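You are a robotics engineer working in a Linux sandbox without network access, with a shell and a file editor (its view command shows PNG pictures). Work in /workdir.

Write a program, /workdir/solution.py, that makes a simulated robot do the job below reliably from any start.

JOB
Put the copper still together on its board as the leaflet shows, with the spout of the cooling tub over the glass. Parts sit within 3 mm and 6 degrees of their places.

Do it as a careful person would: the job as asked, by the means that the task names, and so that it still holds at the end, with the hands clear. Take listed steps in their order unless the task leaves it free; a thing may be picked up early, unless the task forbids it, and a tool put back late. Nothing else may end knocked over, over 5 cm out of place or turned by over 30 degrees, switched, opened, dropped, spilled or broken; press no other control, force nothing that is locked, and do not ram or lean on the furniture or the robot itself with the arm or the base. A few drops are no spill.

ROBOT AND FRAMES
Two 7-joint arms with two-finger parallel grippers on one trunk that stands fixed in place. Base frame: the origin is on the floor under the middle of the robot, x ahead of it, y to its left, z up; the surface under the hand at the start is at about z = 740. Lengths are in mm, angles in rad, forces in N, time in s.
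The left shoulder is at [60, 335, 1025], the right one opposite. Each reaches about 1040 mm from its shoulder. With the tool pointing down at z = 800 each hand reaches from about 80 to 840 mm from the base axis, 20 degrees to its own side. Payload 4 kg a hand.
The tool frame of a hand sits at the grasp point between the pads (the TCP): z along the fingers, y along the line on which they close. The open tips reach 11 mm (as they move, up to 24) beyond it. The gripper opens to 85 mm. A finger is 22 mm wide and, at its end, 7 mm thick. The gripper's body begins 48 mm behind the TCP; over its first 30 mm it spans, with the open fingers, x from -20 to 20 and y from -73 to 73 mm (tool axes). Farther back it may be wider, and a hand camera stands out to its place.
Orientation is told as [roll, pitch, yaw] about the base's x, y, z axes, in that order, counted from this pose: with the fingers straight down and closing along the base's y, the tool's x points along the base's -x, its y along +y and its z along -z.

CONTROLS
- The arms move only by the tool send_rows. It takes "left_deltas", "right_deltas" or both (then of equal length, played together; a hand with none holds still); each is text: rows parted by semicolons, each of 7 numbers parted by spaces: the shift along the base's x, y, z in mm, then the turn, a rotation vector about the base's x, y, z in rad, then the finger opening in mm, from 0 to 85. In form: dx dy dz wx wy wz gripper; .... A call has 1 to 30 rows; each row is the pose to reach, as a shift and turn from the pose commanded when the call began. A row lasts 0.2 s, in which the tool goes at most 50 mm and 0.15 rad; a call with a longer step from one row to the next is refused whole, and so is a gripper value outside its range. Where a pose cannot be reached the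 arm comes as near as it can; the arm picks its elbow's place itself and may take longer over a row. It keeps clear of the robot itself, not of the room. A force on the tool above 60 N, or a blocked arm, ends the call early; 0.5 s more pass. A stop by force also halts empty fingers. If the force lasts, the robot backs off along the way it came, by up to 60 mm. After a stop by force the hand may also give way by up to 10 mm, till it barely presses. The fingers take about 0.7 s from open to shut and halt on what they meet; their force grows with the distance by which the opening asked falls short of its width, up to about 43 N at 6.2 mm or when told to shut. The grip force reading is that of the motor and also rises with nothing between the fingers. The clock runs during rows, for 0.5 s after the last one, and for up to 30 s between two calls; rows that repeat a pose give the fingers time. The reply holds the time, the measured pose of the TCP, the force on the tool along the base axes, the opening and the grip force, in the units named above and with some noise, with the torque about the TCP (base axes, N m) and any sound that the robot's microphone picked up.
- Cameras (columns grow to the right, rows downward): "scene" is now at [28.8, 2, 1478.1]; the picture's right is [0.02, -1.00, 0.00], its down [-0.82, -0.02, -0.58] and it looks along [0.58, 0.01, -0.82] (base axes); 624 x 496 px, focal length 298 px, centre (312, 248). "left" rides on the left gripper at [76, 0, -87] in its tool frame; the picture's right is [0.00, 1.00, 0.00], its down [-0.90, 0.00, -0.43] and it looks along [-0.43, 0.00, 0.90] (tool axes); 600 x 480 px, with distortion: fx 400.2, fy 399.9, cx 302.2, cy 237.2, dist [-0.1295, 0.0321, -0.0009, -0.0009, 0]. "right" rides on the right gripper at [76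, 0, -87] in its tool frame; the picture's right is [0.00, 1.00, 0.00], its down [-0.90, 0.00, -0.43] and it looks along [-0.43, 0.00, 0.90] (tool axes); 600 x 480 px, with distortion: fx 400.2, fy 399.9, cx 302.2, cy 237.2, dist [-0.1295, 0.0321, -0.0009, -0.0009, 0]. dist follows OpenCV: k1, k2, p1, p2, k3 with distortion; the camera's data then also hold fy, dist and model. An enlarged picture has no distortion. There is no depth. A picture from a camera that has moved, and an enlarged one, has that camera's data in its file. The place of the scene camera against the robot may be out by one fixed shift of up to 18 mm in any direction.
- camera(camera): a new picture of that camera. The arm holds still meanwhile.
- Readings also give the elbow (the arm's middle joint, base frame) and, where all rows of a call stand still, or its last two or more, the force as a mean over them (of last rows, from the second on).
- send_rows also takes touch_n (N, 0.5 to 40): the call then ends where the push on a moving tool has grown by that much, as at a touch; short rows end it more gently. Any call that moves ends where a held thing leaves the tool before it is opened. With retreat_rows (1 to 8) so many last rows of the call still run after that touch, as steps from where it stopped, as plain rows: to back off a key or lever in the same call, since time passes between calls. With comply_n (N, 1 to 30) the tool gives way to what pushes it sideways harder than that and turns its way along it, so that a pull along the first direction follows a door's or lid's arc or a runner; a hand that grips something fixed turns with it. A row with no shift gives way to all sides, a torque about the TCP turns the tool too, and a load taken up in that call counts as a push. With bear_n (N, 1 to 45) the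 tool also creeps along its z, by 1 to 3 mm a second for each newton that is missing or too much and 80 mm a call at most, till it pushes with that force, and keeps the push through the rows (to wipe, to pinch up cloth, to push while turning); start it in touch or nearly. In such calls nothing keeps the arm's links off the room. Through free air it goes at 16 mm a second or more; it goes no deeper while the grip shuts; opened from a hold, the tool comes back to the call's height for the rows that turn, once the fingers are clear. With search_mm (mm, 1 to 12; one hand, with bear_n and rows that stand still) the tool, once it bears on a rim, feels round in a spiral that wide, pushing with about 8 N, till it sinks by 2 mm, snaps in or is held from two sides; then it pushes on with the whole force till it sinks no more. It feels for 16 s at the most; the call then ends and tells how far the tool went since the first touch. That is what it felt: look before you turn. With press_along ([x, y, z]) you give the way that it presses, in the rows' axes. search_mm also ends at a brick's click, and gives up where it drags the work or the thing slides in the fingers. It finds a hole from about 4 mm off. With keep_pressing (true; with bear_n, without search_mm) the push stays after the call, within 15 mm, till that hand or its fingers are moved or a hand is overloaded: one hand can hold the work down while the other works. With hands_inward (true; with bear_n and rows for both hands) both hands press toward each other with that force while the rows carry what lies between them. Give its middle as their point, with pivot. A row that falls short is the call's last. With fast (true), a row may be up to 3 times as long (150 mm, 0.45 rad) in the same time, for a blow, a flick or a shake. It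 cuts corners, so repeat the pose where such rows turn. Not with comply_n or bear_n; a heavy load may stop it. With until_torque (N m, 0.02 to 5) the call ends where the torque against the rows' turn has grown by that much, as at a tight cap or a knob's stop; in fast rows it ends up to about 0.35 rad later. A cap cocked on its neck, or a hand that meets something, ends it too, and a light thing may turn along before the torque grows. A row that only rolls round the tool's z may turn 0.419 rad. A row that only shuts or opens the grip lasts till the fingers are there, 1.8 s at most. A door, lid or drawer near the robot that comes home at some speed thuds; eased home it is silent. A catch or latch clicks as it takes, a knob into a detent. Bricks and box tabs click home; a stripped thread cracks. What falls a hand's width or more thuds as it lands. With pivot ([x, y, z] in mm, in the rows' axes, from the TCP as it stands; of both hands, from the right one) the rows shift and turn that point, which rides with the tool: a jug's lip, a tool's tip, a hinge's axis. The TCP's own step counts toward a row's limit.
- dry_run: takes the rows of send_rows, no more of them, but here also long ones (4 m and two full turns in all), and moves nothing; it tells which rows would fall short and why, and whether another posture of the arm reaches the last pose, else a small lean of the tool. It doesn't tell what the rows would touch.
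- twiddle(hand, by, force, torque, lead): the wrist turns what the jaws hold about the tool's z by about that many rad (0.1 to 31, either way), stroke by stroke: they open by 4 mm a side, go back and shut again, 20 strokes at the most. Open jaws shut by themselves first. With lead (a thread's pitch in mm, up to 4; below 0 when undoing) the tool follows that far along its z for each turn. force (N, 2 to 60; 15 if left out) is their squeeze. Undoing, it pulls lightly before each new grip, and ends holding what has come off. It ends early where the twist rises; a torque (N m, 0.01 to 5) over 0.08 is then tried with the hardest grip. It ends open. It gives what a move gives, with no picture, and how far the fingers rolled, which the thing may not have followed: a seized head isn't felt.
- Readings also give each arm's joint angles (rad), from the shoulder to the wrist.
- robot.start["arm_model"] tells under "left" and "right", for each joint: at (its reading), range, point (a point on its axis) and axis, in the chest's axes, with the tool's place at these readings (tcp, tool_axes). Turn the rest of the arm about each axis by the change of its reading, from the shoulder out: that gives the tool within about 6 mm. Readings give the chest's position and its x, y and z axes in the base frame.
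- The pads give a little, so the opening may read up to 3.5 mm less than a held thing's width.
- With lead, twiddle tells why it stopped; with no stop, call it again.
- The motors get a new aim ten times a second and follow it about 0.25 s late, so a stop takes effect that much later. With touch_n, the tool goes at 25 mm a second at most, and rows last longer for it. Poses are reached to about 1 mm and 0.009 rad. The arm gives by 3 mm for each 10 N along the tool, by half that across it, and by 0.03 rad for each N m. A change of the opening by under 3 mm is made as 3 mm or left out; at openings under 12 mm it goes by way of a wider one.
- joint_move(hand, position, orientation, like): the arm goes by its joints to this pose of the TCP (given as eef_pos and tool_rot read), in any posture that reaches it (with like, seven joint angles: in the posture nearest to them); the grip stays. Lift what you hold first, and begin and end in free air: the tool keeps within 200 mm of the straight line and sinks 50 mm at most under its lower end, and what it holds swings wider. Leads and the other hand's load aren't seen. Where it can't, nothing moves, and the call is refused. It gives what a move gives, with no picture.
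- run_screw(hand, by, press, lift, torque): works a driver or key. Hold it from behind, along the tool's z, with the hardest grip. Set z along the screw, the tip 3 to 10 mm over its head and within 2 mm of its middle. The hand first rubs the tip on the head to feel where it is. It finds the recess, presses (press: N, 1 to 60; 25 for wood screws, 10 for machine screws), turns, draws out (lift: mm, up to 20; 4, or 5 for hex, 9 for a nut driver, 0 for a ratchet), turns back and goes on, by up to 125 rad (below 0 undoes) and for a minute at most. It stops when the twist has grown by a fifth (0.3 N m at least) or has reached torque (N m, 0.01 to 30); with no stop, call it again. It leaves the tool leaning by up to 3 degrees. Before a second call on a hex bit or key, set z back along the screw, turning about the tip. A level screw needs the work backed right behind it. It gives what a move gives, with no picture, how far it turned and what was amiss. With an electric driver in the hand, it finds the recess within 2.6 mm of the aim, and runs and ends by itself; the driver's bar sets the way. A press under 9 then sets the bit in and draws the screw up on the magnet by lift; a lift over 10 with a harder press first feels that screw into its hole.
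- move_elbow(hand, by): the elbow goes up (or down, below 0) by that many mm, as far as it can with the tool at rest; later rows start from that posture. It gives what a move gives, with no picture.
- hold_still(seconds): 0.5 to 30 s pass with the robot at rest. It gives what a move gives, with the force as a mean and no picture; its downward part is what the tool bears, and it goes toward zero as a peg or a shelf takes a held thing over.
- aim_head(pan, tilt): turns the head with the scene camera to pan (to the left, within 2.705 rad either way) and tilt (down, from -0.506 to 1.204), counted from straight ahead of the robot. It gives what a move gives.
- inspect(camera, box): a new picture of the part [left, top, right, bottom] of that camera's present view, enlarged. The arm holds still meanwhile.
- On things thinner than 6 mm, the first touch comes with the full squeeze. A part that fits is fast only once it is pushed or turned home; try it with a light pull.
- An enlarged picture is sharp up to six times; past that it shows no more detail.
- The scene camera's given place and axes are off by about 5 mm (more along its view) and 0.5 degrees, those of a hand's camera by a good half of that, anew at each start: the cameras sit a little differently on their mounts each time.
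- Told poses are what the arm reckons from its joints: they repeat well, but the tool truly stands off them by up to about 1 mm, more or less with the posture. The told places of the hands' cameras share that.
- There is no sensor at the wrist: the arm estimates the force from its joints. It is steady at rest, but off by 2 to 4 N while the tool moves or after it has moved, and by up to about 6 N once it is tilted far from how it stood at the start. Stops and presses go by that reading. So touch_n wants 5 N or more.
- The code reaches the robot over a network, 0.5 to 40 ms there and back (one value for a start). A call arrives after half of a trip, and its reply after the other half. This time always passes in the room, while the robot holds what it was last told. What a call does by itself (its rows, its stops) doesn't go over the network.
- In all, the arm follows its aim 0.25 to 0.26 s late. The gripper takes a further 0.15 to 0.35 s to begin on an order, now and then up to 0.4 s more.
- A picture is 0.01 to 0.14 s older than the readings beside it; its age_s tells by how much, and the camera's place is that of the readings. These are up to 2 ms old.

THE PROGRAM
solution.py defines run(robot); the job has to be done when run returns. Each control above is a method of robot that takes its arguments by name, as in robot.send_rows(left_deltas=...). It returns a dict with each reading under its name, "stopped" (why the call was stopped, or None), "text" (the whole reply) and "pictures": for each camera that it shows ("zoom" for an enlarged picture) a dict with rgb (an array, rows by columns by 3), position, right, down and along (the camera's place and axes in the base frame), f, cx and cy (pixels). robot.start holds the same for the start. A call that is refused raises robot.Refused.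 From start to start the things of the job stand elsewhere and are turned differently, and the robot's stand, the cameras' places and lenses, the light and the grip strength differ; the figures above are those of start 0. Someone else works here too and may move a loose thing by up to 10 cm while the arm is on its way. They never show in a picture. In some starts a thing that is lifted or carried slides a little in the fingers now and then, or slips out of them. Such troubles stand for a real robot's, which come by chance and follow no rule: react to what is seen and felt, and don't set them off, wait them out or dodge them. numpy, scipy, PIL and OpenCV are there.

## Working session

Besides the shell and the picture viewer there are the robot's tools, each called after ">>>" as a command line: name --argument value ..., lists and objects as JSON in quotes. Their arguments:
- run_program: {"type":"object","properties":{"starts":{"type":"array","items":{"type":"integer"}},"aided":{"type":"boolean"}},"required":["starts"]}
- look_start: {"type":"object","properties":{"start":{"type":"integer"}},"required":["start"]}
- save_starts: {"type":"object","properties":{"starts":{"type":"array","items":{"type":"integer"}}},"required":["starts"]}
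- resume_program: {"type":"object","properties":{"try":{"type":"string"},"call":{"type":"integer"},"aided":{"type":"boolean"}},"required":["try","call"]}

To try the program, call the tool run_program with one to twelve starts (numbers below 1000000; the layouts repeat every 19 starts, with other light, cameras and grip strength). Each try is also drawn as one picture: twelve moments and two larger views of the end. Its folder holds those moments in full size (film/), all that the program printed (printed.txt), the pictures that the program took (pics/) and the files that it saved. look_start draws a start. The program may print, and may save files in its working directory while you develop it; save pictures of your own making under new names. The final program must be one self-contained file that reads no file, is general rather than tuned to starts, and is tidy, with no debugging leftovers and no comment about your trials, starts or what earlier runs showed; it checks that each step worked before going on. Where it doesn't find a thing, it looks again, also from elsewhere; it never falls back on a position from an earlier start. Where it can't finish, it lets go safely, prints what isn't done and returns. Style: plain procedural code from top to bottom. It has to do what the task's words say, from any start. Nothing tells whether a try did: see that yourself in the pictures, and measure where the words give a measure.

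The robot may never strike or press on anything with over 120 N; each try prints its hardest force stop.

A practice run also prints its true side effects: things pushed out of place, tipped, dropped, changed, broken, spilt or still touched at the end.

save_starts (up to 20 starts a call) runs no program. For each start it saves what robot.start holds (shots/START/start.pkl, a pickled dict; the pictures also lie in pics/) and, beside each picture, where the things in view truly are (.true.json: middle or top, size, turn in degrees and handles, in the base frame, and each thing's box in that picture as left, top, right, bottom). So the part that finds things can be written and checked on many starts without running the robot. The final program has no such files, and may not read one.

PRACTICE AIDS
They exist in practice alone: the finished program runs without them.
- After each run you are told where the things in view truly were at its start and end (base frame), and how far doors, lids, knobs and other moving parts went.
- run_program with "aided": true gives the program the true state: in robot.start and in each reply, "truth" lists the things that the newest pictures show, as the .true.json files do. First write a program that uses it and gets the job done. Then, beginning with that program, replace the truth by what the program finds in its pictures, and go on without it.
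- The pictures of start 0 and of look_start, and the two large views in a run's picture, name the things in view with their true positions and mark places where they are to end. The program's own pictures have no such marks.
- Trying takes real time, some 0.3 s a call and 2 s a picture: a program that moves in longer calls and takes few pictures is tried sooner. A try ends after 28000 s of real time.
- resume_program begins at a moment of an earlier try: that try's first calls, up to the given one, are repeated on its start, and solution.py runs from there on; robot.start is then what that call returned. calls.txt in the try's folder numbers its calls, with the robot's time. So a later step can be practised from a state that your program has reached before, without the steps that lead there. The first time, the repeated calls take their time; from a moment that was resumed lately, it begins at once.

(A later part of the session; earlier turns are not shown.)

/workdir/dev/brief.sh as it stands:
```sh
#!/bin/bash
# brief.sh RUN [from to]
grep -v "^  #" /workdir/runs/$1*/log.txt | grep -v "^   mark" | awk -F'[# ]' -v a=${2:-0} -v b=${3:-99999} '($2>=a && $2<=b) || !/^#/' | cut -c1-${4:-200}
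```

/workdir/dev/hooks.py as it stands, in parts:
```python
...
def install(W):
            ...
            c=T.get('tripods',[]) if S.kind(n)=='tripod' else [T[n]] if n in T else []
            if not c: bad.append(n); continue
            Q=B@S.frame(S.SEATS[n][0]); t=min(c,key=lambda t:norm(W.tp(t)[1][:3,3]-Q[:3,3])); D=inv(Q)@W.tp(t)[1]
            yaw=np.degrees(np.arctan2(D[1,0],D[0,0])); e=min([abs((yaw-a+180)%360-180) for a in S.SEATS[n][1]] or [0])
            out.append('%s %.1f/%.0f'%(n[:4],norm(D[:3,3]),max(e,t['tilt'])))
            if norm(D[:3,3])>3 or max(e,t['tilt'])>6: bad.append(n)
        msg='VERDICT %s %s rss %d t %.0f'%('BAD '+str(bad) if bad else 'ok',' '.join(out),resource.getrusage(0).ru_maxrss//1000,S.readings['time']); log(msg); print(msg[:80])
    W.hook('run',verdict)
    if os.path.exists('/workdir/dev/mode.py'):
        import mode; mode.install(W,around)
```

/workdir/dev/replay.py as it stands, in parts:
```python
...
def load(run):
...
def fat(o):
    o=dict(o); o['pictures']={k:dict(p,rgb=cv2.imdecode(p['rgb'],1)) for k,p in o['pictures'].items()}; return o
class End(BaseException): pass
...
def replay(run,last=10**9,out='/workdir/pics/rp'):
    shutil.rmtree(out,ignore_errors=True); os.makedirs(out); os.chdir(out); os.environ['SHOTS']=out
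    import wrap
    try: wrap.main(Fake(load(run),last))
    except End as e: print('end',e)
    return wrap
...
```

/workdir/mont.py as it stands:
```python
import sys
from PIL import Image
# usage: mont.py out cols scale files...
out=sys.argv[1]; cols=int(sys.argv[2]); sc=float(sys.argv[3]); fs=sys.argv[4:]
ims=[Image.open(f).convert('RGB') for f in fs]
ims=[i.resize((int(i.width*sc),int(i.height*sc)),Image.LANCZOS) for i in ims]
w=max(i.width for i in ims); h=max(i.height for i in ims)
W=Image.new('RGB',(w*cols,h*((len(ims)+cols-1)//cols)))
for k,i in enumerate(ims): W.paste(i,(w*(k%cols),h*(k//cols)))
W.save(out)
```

```bash
cd /workdir && dev/brief.sh 021_start61 498 550; echo;  dev/brief.sh 021_start65 590 640; python mont.py pics/m.png 2 0.7 $(ls runs/021_start61/pics/*zoom*.png | awk -F/ '{n=$4+0; if(n>=0) print}' | tail -3 | head -2) $(ls runs/021_start65/pics/*zoom*.png | tail -3 | head -2) ; ls runs/021_start61/pics | tail -3
```

```text
DROPS {np.str_('sieve'), np.str_('neck'), np.str_('tripod 2'), np.str_('thermometer')}
mounts {'scene': ([2.9, 20.8, -11.9], [0.7, -0.3, -0.2]), 'left': ([-1.6, 1.1, 2.5], [-0.1, -0.1, 0.1]), 'right': ([4.1, 3.2, 1.7], [-0.1, -0.3, 0.1])} board ([471.0, 7.9, 740.0], [0.0, -0.0, -88.1])
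rss 350
#498 inhand neck 0.72 change ([1.1, -1.3, -2.0], [-0.6, 0.1, 0.2]) ([-0.3, 0.8, 1.8], -0.0)
#498 PLAN neck 0 right 11.5 depth 12.3 tipz 51.4 lean [0.0, 0.01] span/bend/roll/twist [[439.0, 613.0], [0.7, 1.3], [0.7, 0.9], [-0.0, 0.0]]  0.1s
#500 DROP neck [373.0, -42.0, 941.0]
#500 PRINT Trying again: the neck slipped out of the fingers
#516 review [] [0.55, 0.62, 0.66, 0.64, 0.75, 0.53, 0.69]
#520 seek neck right False 0.21 
#520 fallen right [(0.49, [328.0, -71.0, 751.0], 85), (0.47, [326.0, -73.0, 748.0], 90), (0.41, [329.0, -72.0, 768.0], 105)] 32s
#533 examine neck True 3 views [0.67, 0.66, 0.57, 0.53, 0.67, 0.61, 0.61, 0.61, 0.45, 0.62, 0.63, 0.63, 0.63, 0.63, 0.63] ([329.3, -70.5, 753.5], [-82.7, 1.2, -76.9]) ('TILT 82/83 mid', [-0.2, -0.3, -
#533 PRINT Trying again: there is no way to move the neck
#549 examine neck True 3 views [0.66, 0.66, 0.63, 0.63, 0.63, 0.63, 0.63, 0.63, 0.63] ([329.6, -70.7, 753.2], [-82.5, 1.3, -76.9]) ('TILT 82/82 mid', [0.1, -0.5, -0.2]) off 
#549 PRINT Trying again: there is no way to move the neck
VERDICT BAD ['neck', 'thermometer'] burn 0.3/0 trip 1.2/0 trip 0.9/0 boil 1.2/0 siev 1.7/0 head 1.4/0 glas 1.0/0 tub 1.1/1 coil 0.7/0 neck 209.2/82 ther 352.2/53 rss 350 t 1092
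real 1241 s

DROPS {np.str_('burner'), np.str_('boiler'), np.str_('glass'), np.str_('neck')}
mounts {'scene': ([-6.5, 10.2, 4.9], [0.6, 0.1, -0.3]), 'left': ([-0.8, -2.2, 1.4], [0.1, 0.1, 0.0]), 'right': ([0.6, -1.5, -6.4], [0.1, -0.1, -0.2])} board ([453.0, 1.7, 740.0], [-0.0, -0.0, -92.5])
rss 324
#590 inhand neck 0.76 change ([1.4, 0.3, -0.6], [0.3, 0.0, -0.1]) ([-0.1, 0.4, 0.8], 0.0)
#590 PLAN neck 0 right 11.5 depth 12.3 tipz 52.7 lean [0.01, 0.01] span/bend/roll/twist [[482.0, 594.0], [0.8, 1.3], [0.7, 0.8], [0.0, -0.0]]  0.1s
#592 DROP neck [338.0, -67.0, 902.0]
#592 PRINT Trying again: the neck slipped out of the fingers
#605 review [] [0.46, 0.59, 0.7, 0.62, 0.77, 0.5, 0.63]
#609 seek neck right False 0.19 
#609 fallen right [(0.58, [291.0, -67.0, 762.0], 95), (0.56, [292.0, -66.0, 769.0], 99), (0.56, [291.0, -67.0, 759.0], 90)] 43s
#622 examine neck True 3 views [0.67, 0.66, 0.66, 0.57, 0.67, 0.68, 0.67, 0.67, 0.67, 0.67, 0.66, 0.66, 0.66, 0.66, 0.66] ([290.0, -67.4, 761.4], [-96.0, 3.1, -83.6]) ('TILT 95/96 mid', [0.6, -0.6, 0.
#622 PRINT Trying again: there is no way to move the neck
#638 examine neck True 3 views [0.66, 0.66, 0.67, 0.67, 0.67, 0.65, 0.64, 0.64, 0.64] ([289.9, -67.2, 761.4], [-95.9, 3.1, -83.6]) ('TILT 95/96 mid', [0.5, -0.4, 0.2]) off 
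#638 PRINT Trying again: there is no way to move the neck
VERDICT BAD ['neck', 'thermometer'] burn 1.3/0 trip 0.4/0 trip 0.4/0 boil 0.8/0 siev 1.5/0 head 1.3/0 glas 0.4/0 tub 0.8/1 coil 0.7/1 neck 221.5/95 ther 629.8/139 rss 324 t 1254
real 1434 s
806_zoom.png
811_zoom.json
811_zoom.png
```

View /workdir/pics/m.png

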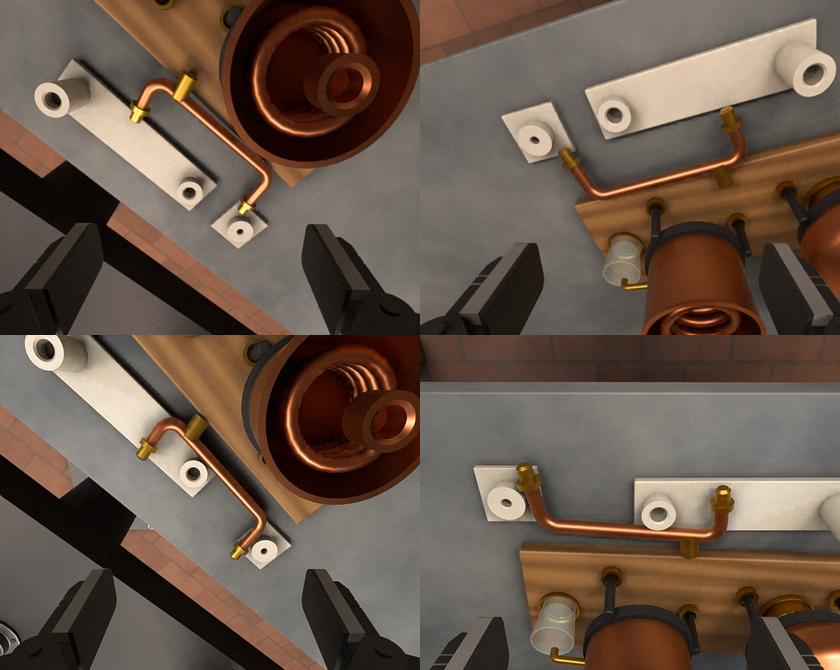

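```bash
cd /workdir && grep -h "left the tool" runs/01[3-9]*/log.txt runs/02*/log.txt | cut -c1-260 | head -20; echo; dev/brief.sh 021_start62 396 520 | cut -c1-220; grep -A12 "#50[0-9] " runs/021_start62/log.txt | grep "^  #" | head -14 | cut -c1-250
```

```text
  #243 l 5 rows [0.0, 0.0, 110.4] -> [508.5, 238.2, 953.6] [0.0, -0.0, -2.36] w0.0 F[0.0, 2.0, -2.0] stopped in row 5 (left hand): the held thing left the tool; the commanded pose is now the measured one heard: thud
  #72 r 9 rows [139.1, -167.0, 16.2] -> [467.8, 173.6, 817.4] [-0.01, 0.15, -2.05] w32.9 F[-2.0, 1.0, 1.0] stopped in row 9 (right hand): the held thing left the tool; the commanded pose is now the measured one
  #218 r 5 rows [0.0, 0.0, 20.0] -> [271.6, 96.5, 807.1] [0.0, -0.0, -1.05] w0.0 F[-2.0, -1.0, 2.0] stopped in row 5 (right hand): the held thing left the tool; the commanded pose is now the measured one
  #431 r 5 rows [0.0, 0.0, 20.0] -> [285.4, -56.0, 851.0] [0.0, 0.0, -1.49] w0.0 F[-2.0, 0.0, 1.0] stopped in row 5 (right hand): the held thing left the tool; the commanded pose is now the measured one
  #202 l 13 rows [-160.4, -202.1, 71.5] -> [626.8, 269.1, 891.5] [-0.0, 0.0, 2.26] w6.0 F[1.0, 1.0, -3.0] stopped in row 7 (left hand): the held thing left the tool; the commanded pose is now the measured one
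  #224 l 11 rows [139.6, -41.3, 150.3] -> [285.6, 126.1, 885.4] [0.0, -0.17, 2.3] w0.0 F[2.0, -0.0, 0.0] stopped in row 4 (left hand): the held thing left the tool; the commanded pose is now the measured one
  #236 l 13 rows [-133.3, -234.8, 71.5] -> [539.4, 295.9, 899.9] [-0.0, 0.0, 2.37] w0.0 F[-0.0, 0.0, 0.0] stopped in row 7 (left hand): the held thing left the tool; the commanded pose is now the measured one
  #985 r 13 rows [-0.1, 44.3, 16.1] -> [630.7, -43.6, 878.3] [0.0, 0.0, 3.01] w0.0 F[-0.0, -1.0, -2.0] stopped in row 6 (right hand): the held thing left the tool; the commanded pose is now the measured one

DROPS {np.str_('tub'), np.str_('tripod 1'), np.str_('neck'), np.str_('glass')}
mounts {'scene': ([-8.6, 8.2, 1.4], [0.7, -0.1, 0.1]), 'left': ([-2.6, -3.2, -3.4], [0.3, 0.0, 0.2]), 'right': ([-0.8, -2.2, -3.4], [-0.0, 0.0, 0.2])} board ([472.1, 79.7, 740.0], [0.0, -0.0, -88.6])
rss 343
#396 inhand glass 0.64 change ([0.3, 0.3, -0.1], [0.0, -0.1, 0.0]) ([-0.5, -0.4, -0.2], -154.0)
#396 PLAN glass 0 left 39 depth 5 tipz 21.2 lean [0.0, 0.0] span/bend/roll/twist [[579.0, 575.0], [0.9, 0.9], [-0.7, -0.8], [0.0, -0.0]]  0.1s
#398 DROP glass [476.0, -54.0, 827.0]
#398 PRINT Trying again: the glass slipped out of the fingers
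#414 review [] [0.63, 0.65, 0.65, 0.69, 0.61, 0.69, 0.61]
#418 seek glass right False 0.16 
#418 fallen right [(0.41, [432.0, -124.0, 756.0], 86), (0.41, [409.0, -145.0, 771.0], 111), (0.4, [430.0, -129.0, 752.0], 72)] 1s
#431 examine glass True 3 views [0.56, 0.26, 0.42, 0.46, 0.56, 0.58, 0.58, 0.49, 0.49, 0.58, 0.53, 0.53, 0.53, 0.53, 0.53] ([431.8, -123.2, 756.3], [85.2, 2.1, 1.2]) ('TILT 85/85 mid', [0.3, 0.1, 0.1]
#431 PLAN glass 0 right 39 depth 0 tipz 28.9 lean [0.27, 0.44] span/bend/roll/twist [[400.0, 508.0], [0.5, 1.1], [1.9, -0.2], [0.6, 0.2]] ([425.4, -159.4, 751.3], [45.0, 1.5, -89.4]) 0.9s
#436 track glass right True 0.65 ([431.8, -123.0, 756.3], [85.2, 2.1, 1.4]) ('TILT 85/85 mid', [0.4, 0.2, 0.1])
#440 track glass right True 0.63 ([431.8, -123.2, 756.3], [85.2, 2.1, 1.4]) ('TILT 85/85 mid', [0.4, 0.0, 0.1])
#447 inhand glass 0.52 change ([0.6, 0.3, -0.3], [0.1, -0.0, -0.6]) ('TILT 85/85 mid', [0.6, 0.5, 1.4])
#447 PLAN glass 0 right 39 depth 0 tipz 29.2 lean [0.27, 0.44] span/bend/roll/twist [[403.0, 507.0], [0.5, 1.1], [1.8, -0.2], [0.5, 0.2]] ([425.4, -159.4, 751.3], [45.0, 1.5, -89.4]) 0.4s
#458 seek glass right False 0.15 
#458 fallen right [(0.29, [407.0, -154.0, 756.0], 87), (0.28, [365.0, -152.0, 767.0], 96), (0.27, [403.0, -153.0, 756.0], 68)] 1s
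#471 examine glass True 3 views [0.57, 0.35, 0.34, 0.57, 0.57, 0.56, 0.56, 0.57, 0.27, 0.56, 0.6, 0.6, 0.6, 0.6, 0.6] ([407.1, -155.6, 756.2], [84.7, -2.1, -95.7]) ('TILT 85/85 mid', [0.5, -0.4, 0.2])
#471 PLAN glass 1 left 39 depth 5 tipz 26.1 lean [0.95, 0.52] span/bend/roll/twist [[464.0, 694.0], [0.9, 1.7], [2.8, -0.6], [1.6, 0.3]]  0.2s
#478 track glass left True 0.62 ([406.8, -155.6, 756.2], [84.7, -2.1, -96.0]) ('TILT 85/85 mid', [0.2, -0.3, 0.2])
#482 track glass left True 0.63 ([406.4, -155.7, 756.2], [84.7, -2.1, -96.0]) ('TILT 85/85 mid', [-0.2, -0.3, 0.2])
#489 inhand glass 0.60 change ([-0.1, -0.3, -0.1], [0.0, -0.0, -0.0]) ('TILT 85/84 mid', [-0.2, 0.3, 0.2])
#489 PLAN glass 1 left 39 depth 5 tipz 25.7 lean [0.96, 0.52] span/bend/roll/twist [[458.0, 693.0], [0.9, 1.7], [2.8, -0.6], [1.6, 0.3]]  0.1s
#494 inhand glass 0.26 change ([-7.3, 1.7, -9.4], [1.2, 5.5, -2.6]) ('TILT 36/6 mid', [2.8, -19.5, 15.2])
#496 still 0.54 change ([-0.9, -0.0, 0.0], [-0.0, 0.0, 0.0]) ([-0.3, -0.1, 0.0], -0.0)
#504 PUT glass
#506 examine glass False 1 views [0.09, 0.09]
#506 PRINT Trying again: the left hand has no way there
#509 PRINT Trying again: the left hand has no way there
#512 PRINT Trying again: the left hand has no way there
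#515 PRINT Trying again: the left hand has no way there
#518 PRINT Trying again: the left hand has no way there
VERDICT BAD ['glass', 'tub', 'coil', 'neck', 'thermometer'] burn 1.0/0 trip 1.6/0 trip 1.2/0 boil 1.4/0 siev 1.7/0 head 1.4/0 glas 27.4/73 tub 387.3/59 coil 238.3/28 neck 225.6/9 ther 300.5/10 rss 343
real 776 s
  #500 l 9 rows [0.6, 1.7, -17.5] {'touch_n': 15}-> [476.5, -62.5, 793.0] [0.05, -0.61, 1.54] w38.9 F[-2.0, -3.0, 16.0] 
  #501 pause ([476.6, -62.4, 792.9], 38.9, [-2.1, -2.7, 15.7])
  #502 l 1 rows [0.0, 0.0, 0.0] -> [476.5, -62.3, 792.8] [0.05, -0.62, 1.54] w49.2 F[-1.0, -0.0, 1.0] 
  #503 pause ([476.6, -62.3, 792.9], 49.2, [-0.7, -0.1, 0.9])
  #504 l 6 rows [2.0, -31.6, 44.9] -> [478.1, -91.0, 829.3] [0.04, -0.6, 1.53] w49.2 F[-1.0, 1.0, 2.0] 
  #505 pause ([478.0, -90.9, 829.2], 49.2, [-1.2, 0.8, 1.5])
  #507 l 1 rows [0.0, 0.0, 0.0] -> [478.0, -90.9, 829.2] [0.04, -0.6, 1.53] w59.2 F[-1.0, 1.0, 1.0] 
  #508 pause ([478.0, -90.9, 829.2], 59.2, [-1.2, 0.7, 1.4])
  #509 l 6 rows [0.8, -22.5, 33.0] {'touch_n': 15}-> [478.0, -90.9, 829.2] [0.04, -0.6, 1.53] w59.2 F[-1.0, 1.0, 2.0]  left hand out of reach, approached as far as the arm can: row 1 (row 1: joint 6 at its end (1 is at the shoulder); short by 6.0 mm 
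  #510 l 1 rows [0.0, 0.0, 0.0] -> [478.0, -90.9, 829.2] [0.04, -0.6, 1.53] w69.1 F[-1.0, 1.0, 2.0] 
  #511 pause ([478.0, -90.9, 829.2], 69.1, [-1.2, 0.7, 1.6])
  #512 l 6 rows [0.8, -22.5, 33.0] {'touch_n': 15}-> [476.8, -93.7, 834.8] [0.04, -0.59, 1.53] w69.1 F[-1.0, 0.0, 2.0]  left hand out of reach, approached as far as the arm can: row 2 (row 2: joint 6 at its end (1 is at the shoulder); short by 8.0 mm
  #513 l 1 rows [0.0, 0.0, 0.0] -> [476.9, -93.2, 834.8] [0.04, -0.59, 1.53] w79.2 F[-1.0, 1.0, 2.0] 
  #514 pause ([476.9, -93.2, 834.8], 79.2, [-0.7, 0.8, 1.6])
```

```bash
cd /workdir && dev/brief.sh 021_start63 283 1040 | grep -v "track\|still\|seek\|inhand" | sed 's/views \[[^]]*\]//; s/span.bend.*\]\] //' | cut -c1-190
```

```text
DROPS {np.str_('tripod 2'), np.str_('coil'), np.str_('glass'), np.str_('sieve')}
mounts {'scene': ([15.1, 6.5, 17.7], [0.9, -0.3, 0.2]), 'left': ([-0.4, -2.4, 2.3], [-0.1, 0.2, 0.0]), 'right': ([-1.5, -0.9, 3.9], [-0.0, -0.1, 0.5])} board ([414.6, -50.7, 740.0], [-0.0, 0
rss 331
#283 DROP sieve [398.0, 56.0, 956.0]
#283 PRINT Trying again: the sieve slipped out of the fingers
#295 review [] [0.68, 0.65, 0.73, 0.54, 0.7, 0.63, 0.75, 0.66]
#299 fallen left [(0.6, [310.0, 103.0, 755.0], 114), (0.56, [311.0, 100.0, 764.0], 150), (0.53, [312.0, 99.0, 763.0], 147)] 2s
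#312 examine sieve True 3  ([315.1, 100.2, 762.8], [118.7, -3.0, -99.8]) ('TILT 119/119 mid', [0.8, -0.4
#312 PRINT Trying again: there is no way to move the sieve
#328 examine sieve True 3  ([315.2, 100.3, 762.6], [118.8, -5.0, -100.8]) ('TILT 119/119 mid', [0.8, -0.4, -0.4]) off 
#328 PLAN sieve 1 right 13 depth 0 tipz 30.7 lean [0.18, 0.36] ([308.7, 198.1, 764.6], [90.0, -5.7, -95.7]) 0.4s
#348 PLAN sieve 1 right 13 depth 0 tipz 30.9 lean [0.18, 0.36] ([308.7, 198.1, 764.6], [90.0, -5.7, -95.7]) 0.4s
#359 fallen right [(0.65, [305.0, 197.0, 759.0], 118), (0.49, [305.0, 196.0, 755.0], 60), (0.41, [303.0, 194.0, 751.0], 51)] 1s
#372 examine sieve True 3  ([306.6, 197.0, 762.8], [118.2, -2.0, -82.8]) ('TILT 118/118 mid', [-0.8, -0.4
#372 PLAN sieve 2 right 13 depth 0 tipz 30.7 lean [0.15, 0.35] ([365.9, 190.0, 764.6], [90.0, -2.3, -122.3]) 0.3s
#387 PLAN sieve 2 right 13 depth 0 tipz 30.6 lean [0.15, 0.35] ([368.8, 199.3, 764.6], [90.0, -2.1, -92.1]) 0.4s
#398 fallen right [(0.65, [365.0, 197.0, 759.0], 118), (0.5, [365.0, 197.0, 753.0], 58), (0.42, [362.0, 196.0, 757.0], 127)] 1s
#411 examine sieve True 3  ([366.4, 198.0, 762.8], [118.2, 4.0, -74.5]) ('TILT 118/118 mid', [-0.8, 0.2, 
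#411 PLAN sieve 3 right 13 depth 0 tipz 30.7 lean [0.16, 0.7] ([307.6, 201.4, 762.7], [69.9, 4.2, -87.0]) 0.5s
#426 PLAN sieve 3 right 13 depth 0 tipz 30.8 lean [0.16, 0.7] ([307.6, 201.5, 762.7], [69.9, 4.5, -86.8]) 0.4s
#441 examine sieve True 1  ([330.5, 195.1, 740.0], [0.0, 0.0, -0.7]) ([-1.5, 0.1, 0.0], -59.0) off 
#441 PLAN sieve 4 right 13 depth 16.5 tipz 22.0 lean [0.0, 0.0]  0.7s
#456 PLAN sieve 4 right 13 depth 0 tipz 21.6 lean [0.0, 0.0] ([350.0, 200.0, 740.0], [0.0, 0.0, 60.0]) 0.4s
#471 examine sieve True 1  ([350.4, 200.4, 740.0], [0.0, 0.0, -0.2]) ([-0.6, 0.4, 0.0], -120.0) off 
#471 PLAN sieve 5 right 13 depth 16.5 tipz 22.0 lean [0.0, 0.0]  0.7s
#486 PLAN sieve 5 right 13 depth 16.5 tipz 21.9 lean [0.01, 0.01]  0.1s
#500 PUT sieve
#502 examine sieve True 1  ([414.3, 45.3, 874.0], [-0.0, -0.0, -0.1]) ([-0.7, 0.3, 1.0], -120.0) off ([-0.3, 0.4, -0.0], [-0.0, -0.0, 90.0])
#506 examine head True 1  ([552.9, 42.7, 740.0], [0.0, 0.0, -0.4]) ([-0.1, 0.7, -0.0], 90.0) off 
#506 PLAN head 0 right 24 depth 10 tipz 61.0 lean [0.0, 0.0]  0.5s
#521 PLAN head 0 right 24 depth 10 tipz 60.8 lean [0.0, 0.01]  0.1s
#536 PUT head
#538 examine head True 1  ([414.3, 44.2, 880.5], [0.0, 0.0, 14.7]) ([-0.7, 0.2, 0.5], 89.0) off ([0.2, 0.4, -0.0], [-0.0, -0.0, 104.7])
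#543 examine glass True 1  ([315.4, -532.3, 740.0], [0.0, 0.0, -0.3]) ([-0.6, 0.7, 0.0], -83.0) off 
#543 PLAN glass 0 right 39 depth 5 tipz 25.1 lean [0.17, 0.17]  0.6s
#558 PLAN glass 0 right 39 depth 5 tipz 25.1 lean [0.17, 0.17]  0.1s
#560 DROP glass [398.0, -240.0, 900.0]
#560 PRINT Trying again: the glass slipped out of the fingers
#572 review [] [0.68, 0.7, 0.69, 0.69, 0.64, 0.75, 0.66]
#576 fallen right [(0.15, [346.0, -296.0, 751.0], 45), (0.14, [375.0, -285.0, 784.0], 138), (0.13, [374.0, -289.0, 786.0], 154)] 1s
#580 fallen right [(0.38, [392.0, -297.0, 758.0], 86), (0.32, [383.0, -290.0, 784.0], 130), (0.32, [346.0, -288.0, 766.0], 101)] 1s
#588 fallen right [(0.4, [392.0, -298.0, 756.0], 85), (0.29, [392.0, -290.0, 774.0], 106), (0.28, [389.0, -289.0, 772.0], 94)] 1s
#593 examine glass True 3  ([392.5, -298.2, 756.2], [86.6, 0.3, -95.7]) ('TILT 8
#593 PLAN glass 0 left 39 depth 0 tipz 29.0 lean [0.46, 0.26] ([603.3, 27.8, 751.3], [45.0, 0.2, -59.9]) 0.9s
#611 PLAN glass 0 left 39 depth 0 tipz 29.7 lean [0.47, 0.26] ([603.3, 27.7, 751.3], [45.0, 0.1, -60.0]) 0.5s
#623 fallen left [(0.37, [584.0, 22.0, 757.0], 79), (0.37, [586.0, 22.0, 756.0], 86), (0.36, [546.0, 6.0, 764.0], 94)] 2s
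#631 fallen left [(0.39, [586.0, 23.0, 758.0], 85), (0.35, [585.0, 23.0, 758.0], 81), (0.3, [582.0, 12.0, 738.0], 63)] 1s
#636 examine glass True 3  ([584.9, 21.9, 755.6], [84.3, -2.0, -67.3]) ('TILT 85/8
#636 PLAN glass 1 left 39 depth 0 tipz 28.9 lean [0.25, 0.44] ([545.4, 139.4, 751.3], [45.0, -1.5, -90.6]) 0.8s
#652 PLAN glass 1 left 39 depth 0 tipz 28.8 lean [0.25, 0.49] ([545.4, 139.5, 751.3], [45.0, -1.3, -90.5]) 0.5s
#663 fallen left [(0.3, [525.0, 143.0, 758.0], 87), (0.28, [482.0, 149.0, 762.0], 94), (0.28, [487.0, 147.0, 769.0], 106)] 1s
#671 fallen left [(0.65, [524.0, 146.0, 757.0], 85), (0.5, [524.0, 149.0, 764.0], 98), (0.47, [525.0, 152.0, 768.0], 102)] 1s
#676 fallen left [(0.43, [524.0, 144.0, 757.0], 85), (0.38, [522.0, 146.0, 747.0], 94), (0.33, [523.0, 140.0, 777.0], 107)] 1s
#676 examine glass True 3  ([524.4, 144.8, 755.8], [84.8, 0.9,
#676 PLAN glass 2 left 39 depth 0 tipz 33.0 lean [0.26, 0.82] ([543.2, 147.9, 751.3], [45.0, 0.6, -59.7]) 0.5s
#691 PLAN glass 2 left 39 depth 0 tipz 33.9 lean [0.26, 0.43] ([610.5, 20.3, 755.0], [70.0, 0.9, -89.4]) 0.4s
#702 fallen left [(0.34, [604.0, 8.0, 758.0], 80), (0.33, [562.0, 5.0, 764.0], 94), (0.29, [605.0, 11.0, 759.0], 87)] 2s
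#710 fallen left [(0.64, [603.0, 11.0, 757.0], 80), (0.61, [604.0, 10.0, 757.0], 85), (0.37, [560.0, 6.0, 763.0], 101)] 2s
#715 fallen left [(0.49, [603.0, 10.0, 757.0], 85), (0.49, [604.0, 9.0, 757.0], 85), (0.39, [561.0, 0.0, 756.0], 96)] 1s
#715 examine glass True 3  ([604.3, 9.9, 755.7], [84.9, 1.
#715 PLAN glass 3 left 39 depth 0 tipz 30.3 lean [0.26, 0.44] ([543.2, 148.0, 751.3], [45.0, 0.9, -59.6]) 0.7s
#730 PLAN glass 3 left 39 depth 0 tipz 29.9 lean [0.26, 0.44] ([597.4, 33.5, 751.3], [45.0, 1.1, -29.6]) 0.4s
#741 fallen left [(0.32, [588.0, 17.0, 758.0], 84), (0.27, [590.0, 18.0, 759.0], 90), (0.23, [567.0, -21.0, 765.0], 97)] 1s
#754 examine glass True 3  ([587.9, 18.2, 755.4], [85.1, 0.8, -28.8]) ('TILT 85/85 mid', [0.5, -0.8, -0.
#754 PLAN glass 4 left 39 depth 0 tipz 28.9 lean [0.26, 0.44] ([603.2, 27.9, 751.3], [45.0, 0.6, -59.8]) 0.7s
#770 PLAN glass 4 left 39 depth 0 tipz 28.4 lean [0.27, 0.44] ([543.2, 147.9, 751.3], [45.0, 0.6, -59.8]) 0.3s
#781 fallen left [(0.34, [528.0, 134.0, 748.0], 65), (0.3, [529.0, 132.0, 756.0], 77), (0.27, [497.0, 107.0, 773.0], 106)] 1s
#789 fallen left [(0.56, [532.0, 136.0, 758.0], 87), (0.54, [529.0, 134.0, 758.0], 77), (0.54, [531.0, 136.0, 758.0], 84)] 2s
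#794 examine glass True 3  ([531.4, 134.4, 755.4], [84.7, 5.3, -59.7]) ('TILT 85/
#794 PLAN glass 5 left 39 depth 0 tipz 33.0 lean [0.13, 0.36] ([550.4, 201.9, 755.0], [69.9, 5.0, -86.5]) 0.5s
#810 PLAN glass 5 left 39 depth 0 tipz 34.9 lean [0.13, 0.38] ([550.4, 201.9, 755.0], [69.9, 5.1, -86.4]) 0.4s
#821 fallen left [(0.29, [505.0, 202.0, 767.0], 103), (0.25, [548.0, 206.0, 756.0], 75), (0.23, [506.0, 201.0, 771.0], 106)] 1s
#829 fallen left [(0.41, [550.0, 201.0, 759.0], 81), (0.38, [506.0, 199.0, 761.0], 97), (0.37, [550.0, 208.0, 755.0], 87)] 1s
#834 fallen left [(0.39, [547.0, 196.0, 774.0], 95), (0.37, [507.0, 197.0, 757.0], 97), (0.34, [503.0, 200.0, 768.0], 86)] 1s
#834 examine glass True 3  ([550.5, 204.2, 753.8], [83.7,
#834 PLAN glass 6 right 39 depth 5 tipz 31.3 lean [0.94, 0.52]  0.2s
#853 PLAN glass 6 right 39 depth 5 tipz 31.2 lean [0.94, 0.55]  0.1s
#869 PUT glass
#871 examine glass True 1  ([415.0, -182.2, 758.0], [-0.0, -0.0, -165.1]) ([-0.0, 0.8, 0.0], 134.0) off ([-0.6, 0.3, 0.0], [0.0, 0.0, -75.2])
#875 examine tub True 1  ([452.6, -292.3, 740.0], [-0.0, -0.0, -101.1]) ([-0.9, 0.4, -0.0], -0.0) off 
#875 PLAN tub 0 right 5.2 depth 7 tipz 53.0 lean [0.05, 0.05]  1.4s
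#890 PLAN tub 0 right 5.2 depth 7 tipz 51.9 lean [0.05, 0.06]  0.0s
#905 PUT tub
#907 examine tub True 1  ([414.6, -104.8, 804.5], [0.0, 0.0, -89.9]) ([-0.4, 0.7, 0.5], 0.0) off ([-0.3, 0.4, 0.0], [0.0, -0.0, 0.1])
#920 examine coil True 3  ([604.0, -129.0, 740.0], [-0.0, -0.0, 90.2]) ([0.0, 0.0, 0.0], 0.0) off 
#920 PLAN coil 0 right 24 depth 69.4 tipz 78.0 lean [0.0, 0.0]  0.9s
#935 PLAN coil 0 right 24 depth 69.4 tipz 78.4 lean [0.0, 0.0]  0.1s
#937 DROP coil [641.0, -66.0, 873.0]
#937 PRINT Trying again: the coil slipped out of the fingers
#951 review [] [0.59, 0.69, 0.68, 0.66, 0.77, 0.75, 0.65]
#963 fallen right [(0.63, [608.0, -72.0, 739.0], 0), (0.58, [608.0, -72.0, 736.0], 1), (0.55, [609.0, -72.0, 738.0], 1)] 16s
#968 examine coil True 3  ([607.8, -71.6, 740.0], [-0.0, 0.0, 159.5]) ([-0.2, 0.4, -0.0], 2.0) off 
#968 PLAN coil 0 right 24 depth 69.4 tipz 78.0 lean [0.0, 0.0]  0.9s
#983 PLAN coil 0 right 24 depth 69.4 tipz 77.2 lean [0.0, 0.01]  0.1s
#985 PRINT Trying again: the coil slipped out of the fingers
#998 review [] [0.6, 0.68, 0.68, 0.67, 0.77, 0.75, 0.66]
#1010 fallen right [(0.62, [626.0, -63.0, 739.0], 0), (0.57, [626.0, -63.0, 736.0], 1), (0.55, [626.0, -64.0, 736.0], 1)] 15s
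#1015 examine coil True 3  ([625.4, -62.8, 740.0], [-0.0, -0.0, 169.0]) ([0.4, 0.2, -0.0], 1.0) off 
#1015 PLAN coil 1 right 24 depth 69.4 tipz 83.0 lean [0.0, 0.0]  0.8s
#1030 PLAN coil 1 right 24 depth 69.4 tipz 82.3 lean [0.0, 0.0]  0.1s
VERDICT ok burn 1.0/0 trip 0.2/0 trip 1.2/0 boil 1.1/0 siev 1.4/0 head 0.5/0 glas 1.0/0 tub 0.7/0 coil 1.2/1 neck 1.4/0 ther 0.8/0 rss 331 t 1550
real 1693 s
```

```bash
cd /workdir && cat > dev/pic.py <<'E'
"""pic.py out cols scale RUN:CALL ..."""
import sys,cv2,numpy as np; sys.path.insert(0,'/workdir/dev')
import replay
ims=[]; cache={}
for a in sys.argv[4:]:
    run,n=a.split(':'); n=int(n)
    if run not in cache: cache={run:replay.load(run)}
    rec=cache[run]
    while not rec[n][2]['pictures']: n-=1
    im=np.ascontiguousarray(list(replay.fat(rec[n][2])['pictures'].values())[0]['rgb'][...,::-1]); im=cv2.resize(im,(int(600*float(sys.argv[3])),int(480*float(sys.argv[3]))),interpolation=cv2.INTER_AREA)
    cv2.putText(im,'%s #%d'%(run[-2:],n),(4,16),0,0.55,(0,255,255),2); ims.append(im)
c=int(sys.argv[2]); ims+=[ims[0]*0]*(-len(ims)%c)
cv2.imwrite(sys.argv[1],np.vstack([np.hstack(ims[i:i+c]) for i in range(0,len(ims),c)]))
E
python dev/pic.py pics/m.png 3 0.8 021_start62:489 021_start62:494 021_start62:506 021_start64:290 021_start64:285 021_start63:312
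```

```text
(no output)
```

View /workdir/pics/m.png

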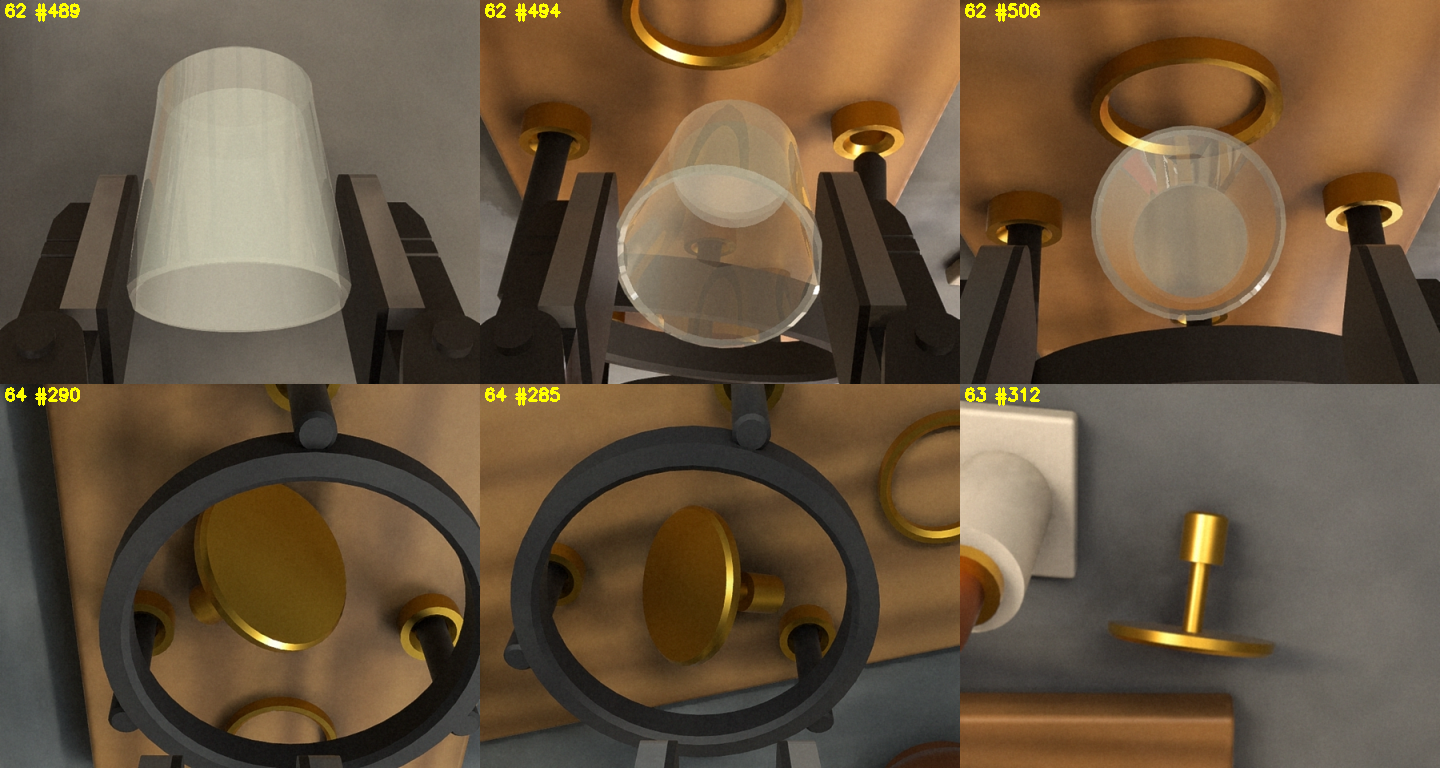

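```bash
cd /workdir && ls -la . dev src && wc -l src/*.py dev/still.py && cat dev/mode.py dev/mode.json && cat solution.py
```

```text
.:
total 72
drwxr-xr-x  9 agent agent  4096 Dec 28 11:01 .
drwxr-xr-x 22 root  root   4096 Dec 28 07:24 ..
drwxr-xr-x  3 agent agent  4096 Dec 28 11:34 dev
-rw-r--r--  1 agent agent 25553 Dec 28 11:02 log.txt
-rw-r--r--  1 agent agent   467 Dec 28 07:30 mont.py
drwxr-xr-x  4 agent agent  4096 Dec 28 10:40 old
drwxr-xr-x  3 agent agent  4096 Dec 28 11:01 pics
drwxr-xr-x 67 agent agent  4096 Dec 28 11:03 runs
drwxr-xr-x 21 agent agent  4096 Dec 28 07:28 shots
-rw-r--r--  1 agent agent    96 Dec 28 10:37 solution.py
drwxr-xr-x  2 agent agent  4096 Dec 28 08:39 src
drwxr-xr-x  3 agent agent  4096 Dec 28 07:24 start0

dev:
total 19836
drwxr-xr-x 3 agent agent     4096 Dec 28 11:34 .
drwxr-xr-x 9 agent agent     4096 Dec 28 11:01 ..
drwxr-xr-x 2 agent agent     4096 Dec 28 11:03 __pycache__
-rwxr-xr-x 1 agent agent      192 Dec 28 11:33 brief.sh
-rw-r--r-- 1 agent agent 19989696 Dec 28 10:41 coil.pkl
-rw-r--r-- 1 agent agent     8622 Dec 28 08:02 core.py
-rw-r--r-- 1 agent agent     1843 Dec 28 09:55 data.py
-rw-r--r-- 1 agent agent     1718 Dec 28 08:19 dl.py
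-rw-r--r-- 1 agent agent      325 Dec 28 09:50 ed.py
-rw-r--r-- 1 agent agent     3604 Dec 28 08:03 fitshape.py
-rw-r--r-- 1 agent agent     5479 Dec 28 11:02 hooks.py
-rw-r--r-- 1 agent agent      880 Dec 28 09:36 hs.py
-rwxr-xr-x 1 agent agent       64 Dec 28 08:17 mk.sh
-rw-r--r-- 1 agent agent       22 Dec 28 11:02 mode.json
-rw-r--r-- 1 agent agent     1553 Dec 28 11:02 mode.py
-rw-r--r-- 1 agent agent     4609 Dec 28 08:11 motion0.py
-rw-r--r-- 1 agent agent      734 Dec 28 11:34 pic.py
-rw-r--r-- 1 agent agent     1700 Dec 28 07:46 rect.py
-rw-r--r-- 1 agent agent     1294 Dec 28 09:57 replay.py
-rw-r--r-- 1 agent agent     9682 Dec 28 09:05 route_016_start39.pkl
-rw-r--r-- 1 agent agent     9430 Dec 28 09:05 route_016_start40.pkl
-rw-r--r-- 1 agent agent     9185 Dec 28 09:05 route_016_start42.pkl
-rw-r--r-- 1 agent agent     3286 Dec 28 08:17 scenemounts.pkl
-rw-r--r-- 1 agent agent     4371 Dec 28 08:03 shapes.py
-rw-r--r-- 1 agent agent        0 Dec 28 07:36 short.py
-rw-r--r-- 1 agent agent       96 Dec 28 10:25 solution_dev.py
-rw-r--r-- 1 agent agent    77368 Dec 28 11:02 still.py
-rw-r--r-- 1 agent agent      880 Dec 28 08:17 t1.py
-rw-r--r-- 1 agent agent      531 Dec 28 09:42 t10.py
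-rw-r--r-- 1 agent agent     1778 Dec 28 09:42 t11.py
-rw-r--r-- 1 agent agent     1410 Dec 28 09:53 t12.py
-rw-r--r-- 1 agent agent     1122 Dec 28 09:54 t13.py
-rw-r--r-- 1 agent agent     1002 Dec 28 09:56 t14.py
-rw-r--r-- 1 agent agent      259 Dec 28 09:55 t14b.py
-rw-r--r-- 1 agent agent      123 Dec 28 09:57 t15.py
-rw-r--r-- 1 agent agent     2152 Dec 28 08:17 t2.py
-rw-r--r-- 1 agent agent      734 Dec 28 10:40 t20.py
-rw-r--r-- 1 agent agent     1457 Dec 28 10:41 t21.py
-rw-r--r-- 1 agent agent     1106 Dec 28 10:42 t22.py
-rw-r--r-- 1 agent agent      698 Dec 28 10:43 t23.py
-rw-r--r-- 1 agent agent      579 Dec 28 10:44 t24.py
-rw-r--r-- 1 agent agent      911 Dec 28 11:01 t25.py
-rw-r--r-- 1 agent agent     1519 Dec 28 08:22 t3.py
-rw-r--r-- 1 agent agent     1057 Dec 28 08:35 t4.py
-rw-r--r-- 1 agent agent      744 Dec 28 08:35 t5.py
-rw-r--r-- 1 agent agent      467 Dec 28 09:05 t6.py
-rw-r--r-- 1 agent agent      815 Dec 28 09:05 t7.py
-rw-r--r-- 1 agent agent      157 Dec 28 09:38 t8.py
-rw-r--r-- 1 agent agent     2228 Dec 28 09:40 t9.py
-rw-r--r-- 1 agent agent     2835 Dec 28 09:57 wrap.py
-rw-r--r-- 1 agent agent     2443 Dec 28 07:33 xlib.py

src:
total 92
drwxr-xr-x 2 agent agent  4096 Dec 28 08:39 .
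drwxr-xr-x 9 agent agent  4096 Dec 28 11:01 ..
-rw-r--r-- 1 agent agent 11105 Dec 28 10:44 a_geometry.py
-rw-r--r-- 1 agent agent 19923 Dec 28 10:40 b_vision.py
-rw-r--r-- 1 agent agent 13332 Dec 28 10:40 c_motion.py
-rw-r--r-- 1 agent agent 18554 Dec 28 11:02 d_looking.py
-rw-r--r-- 1 agent agent 14454 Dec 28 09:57 e_steps.py
   238 src/a_geometry.py
   402 src/b_vision.py
   287 src/c_motion.py
   355 src/d_looking.py
   311 src/e_steps.py
  1593 dev/still.py
  3186 total
"""practice only: makes parts fall"""
import json,numpy as np
def install(W,around):
    S=W.S; cfg=json.load(open('/workdir/dev/mode.json')); st={}
    if cfg.get('only') and W.SHOTS[0] is None and False: return
    f0=S.send
    def send(robot,hand,rows,**o):
        if not st:
            rng=st['rng']=np.random.default_rng(int(abs(sum(robot.start['left_eef_pos']))*10)+cfg.get('seed',0))
            names=cfg.get('parts') or list(S.SEATS)
            st['todo']=set(rng.choice(names,min(cfg['count'],len(names)),replace=False)); W.log('DROPS',st['todo'])
        if hand in S.held and S.held[hand][0] in st['todo'] and len(rows)>5 and not o:
            rng=st['rng']; name=S.held[hand][0]; st['todo'].discard(name)
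            k=int(rng.integers(1,max(2,len(rows)*cfg.get('far',1))))
            rows=rows[:k+3]
            if cfg.get('tilt'):
                a=rng.uniform(0,2*np.pi); P=S.raised(S.aims[hand],50); P=S.frame(P[:3,3])@S.frame(turn=cfg['tilt']*np.array([np.cos(a),np.sin(a),0]))@S.frame(-P[:3,3])@P
                S.rise(robot,hand,50); S.follow(robot,hand,P,30); rows=np.array([S.aims[hand]]*4); k=0
            t=S.rows_text(S.aims[hand],rows,0).split(';')
            t=[x if j<k-1 else ' '.join(x.split()[:6]+[str(min(85,S.openings[hand]+30))]) for j,x in enumerate(t)]
            rep=dict(robot.send_rows(**{hand+'_deltas':';'.join(t)})); rep['stopped']='left the tool'
            W.log('#%d DROP'%W.NP[0],name,W.r(rep[hand+'_eef_pos'],0))
            S.take_in(rep)
        return f0(robot,hand,rows,**o)
    S.send=send
{"count":4,"far":0.9}
import sys; sys.path.insert(0,'/workdir/dev')
def run(robot):
    import wrap; wrap.main(robot)
```

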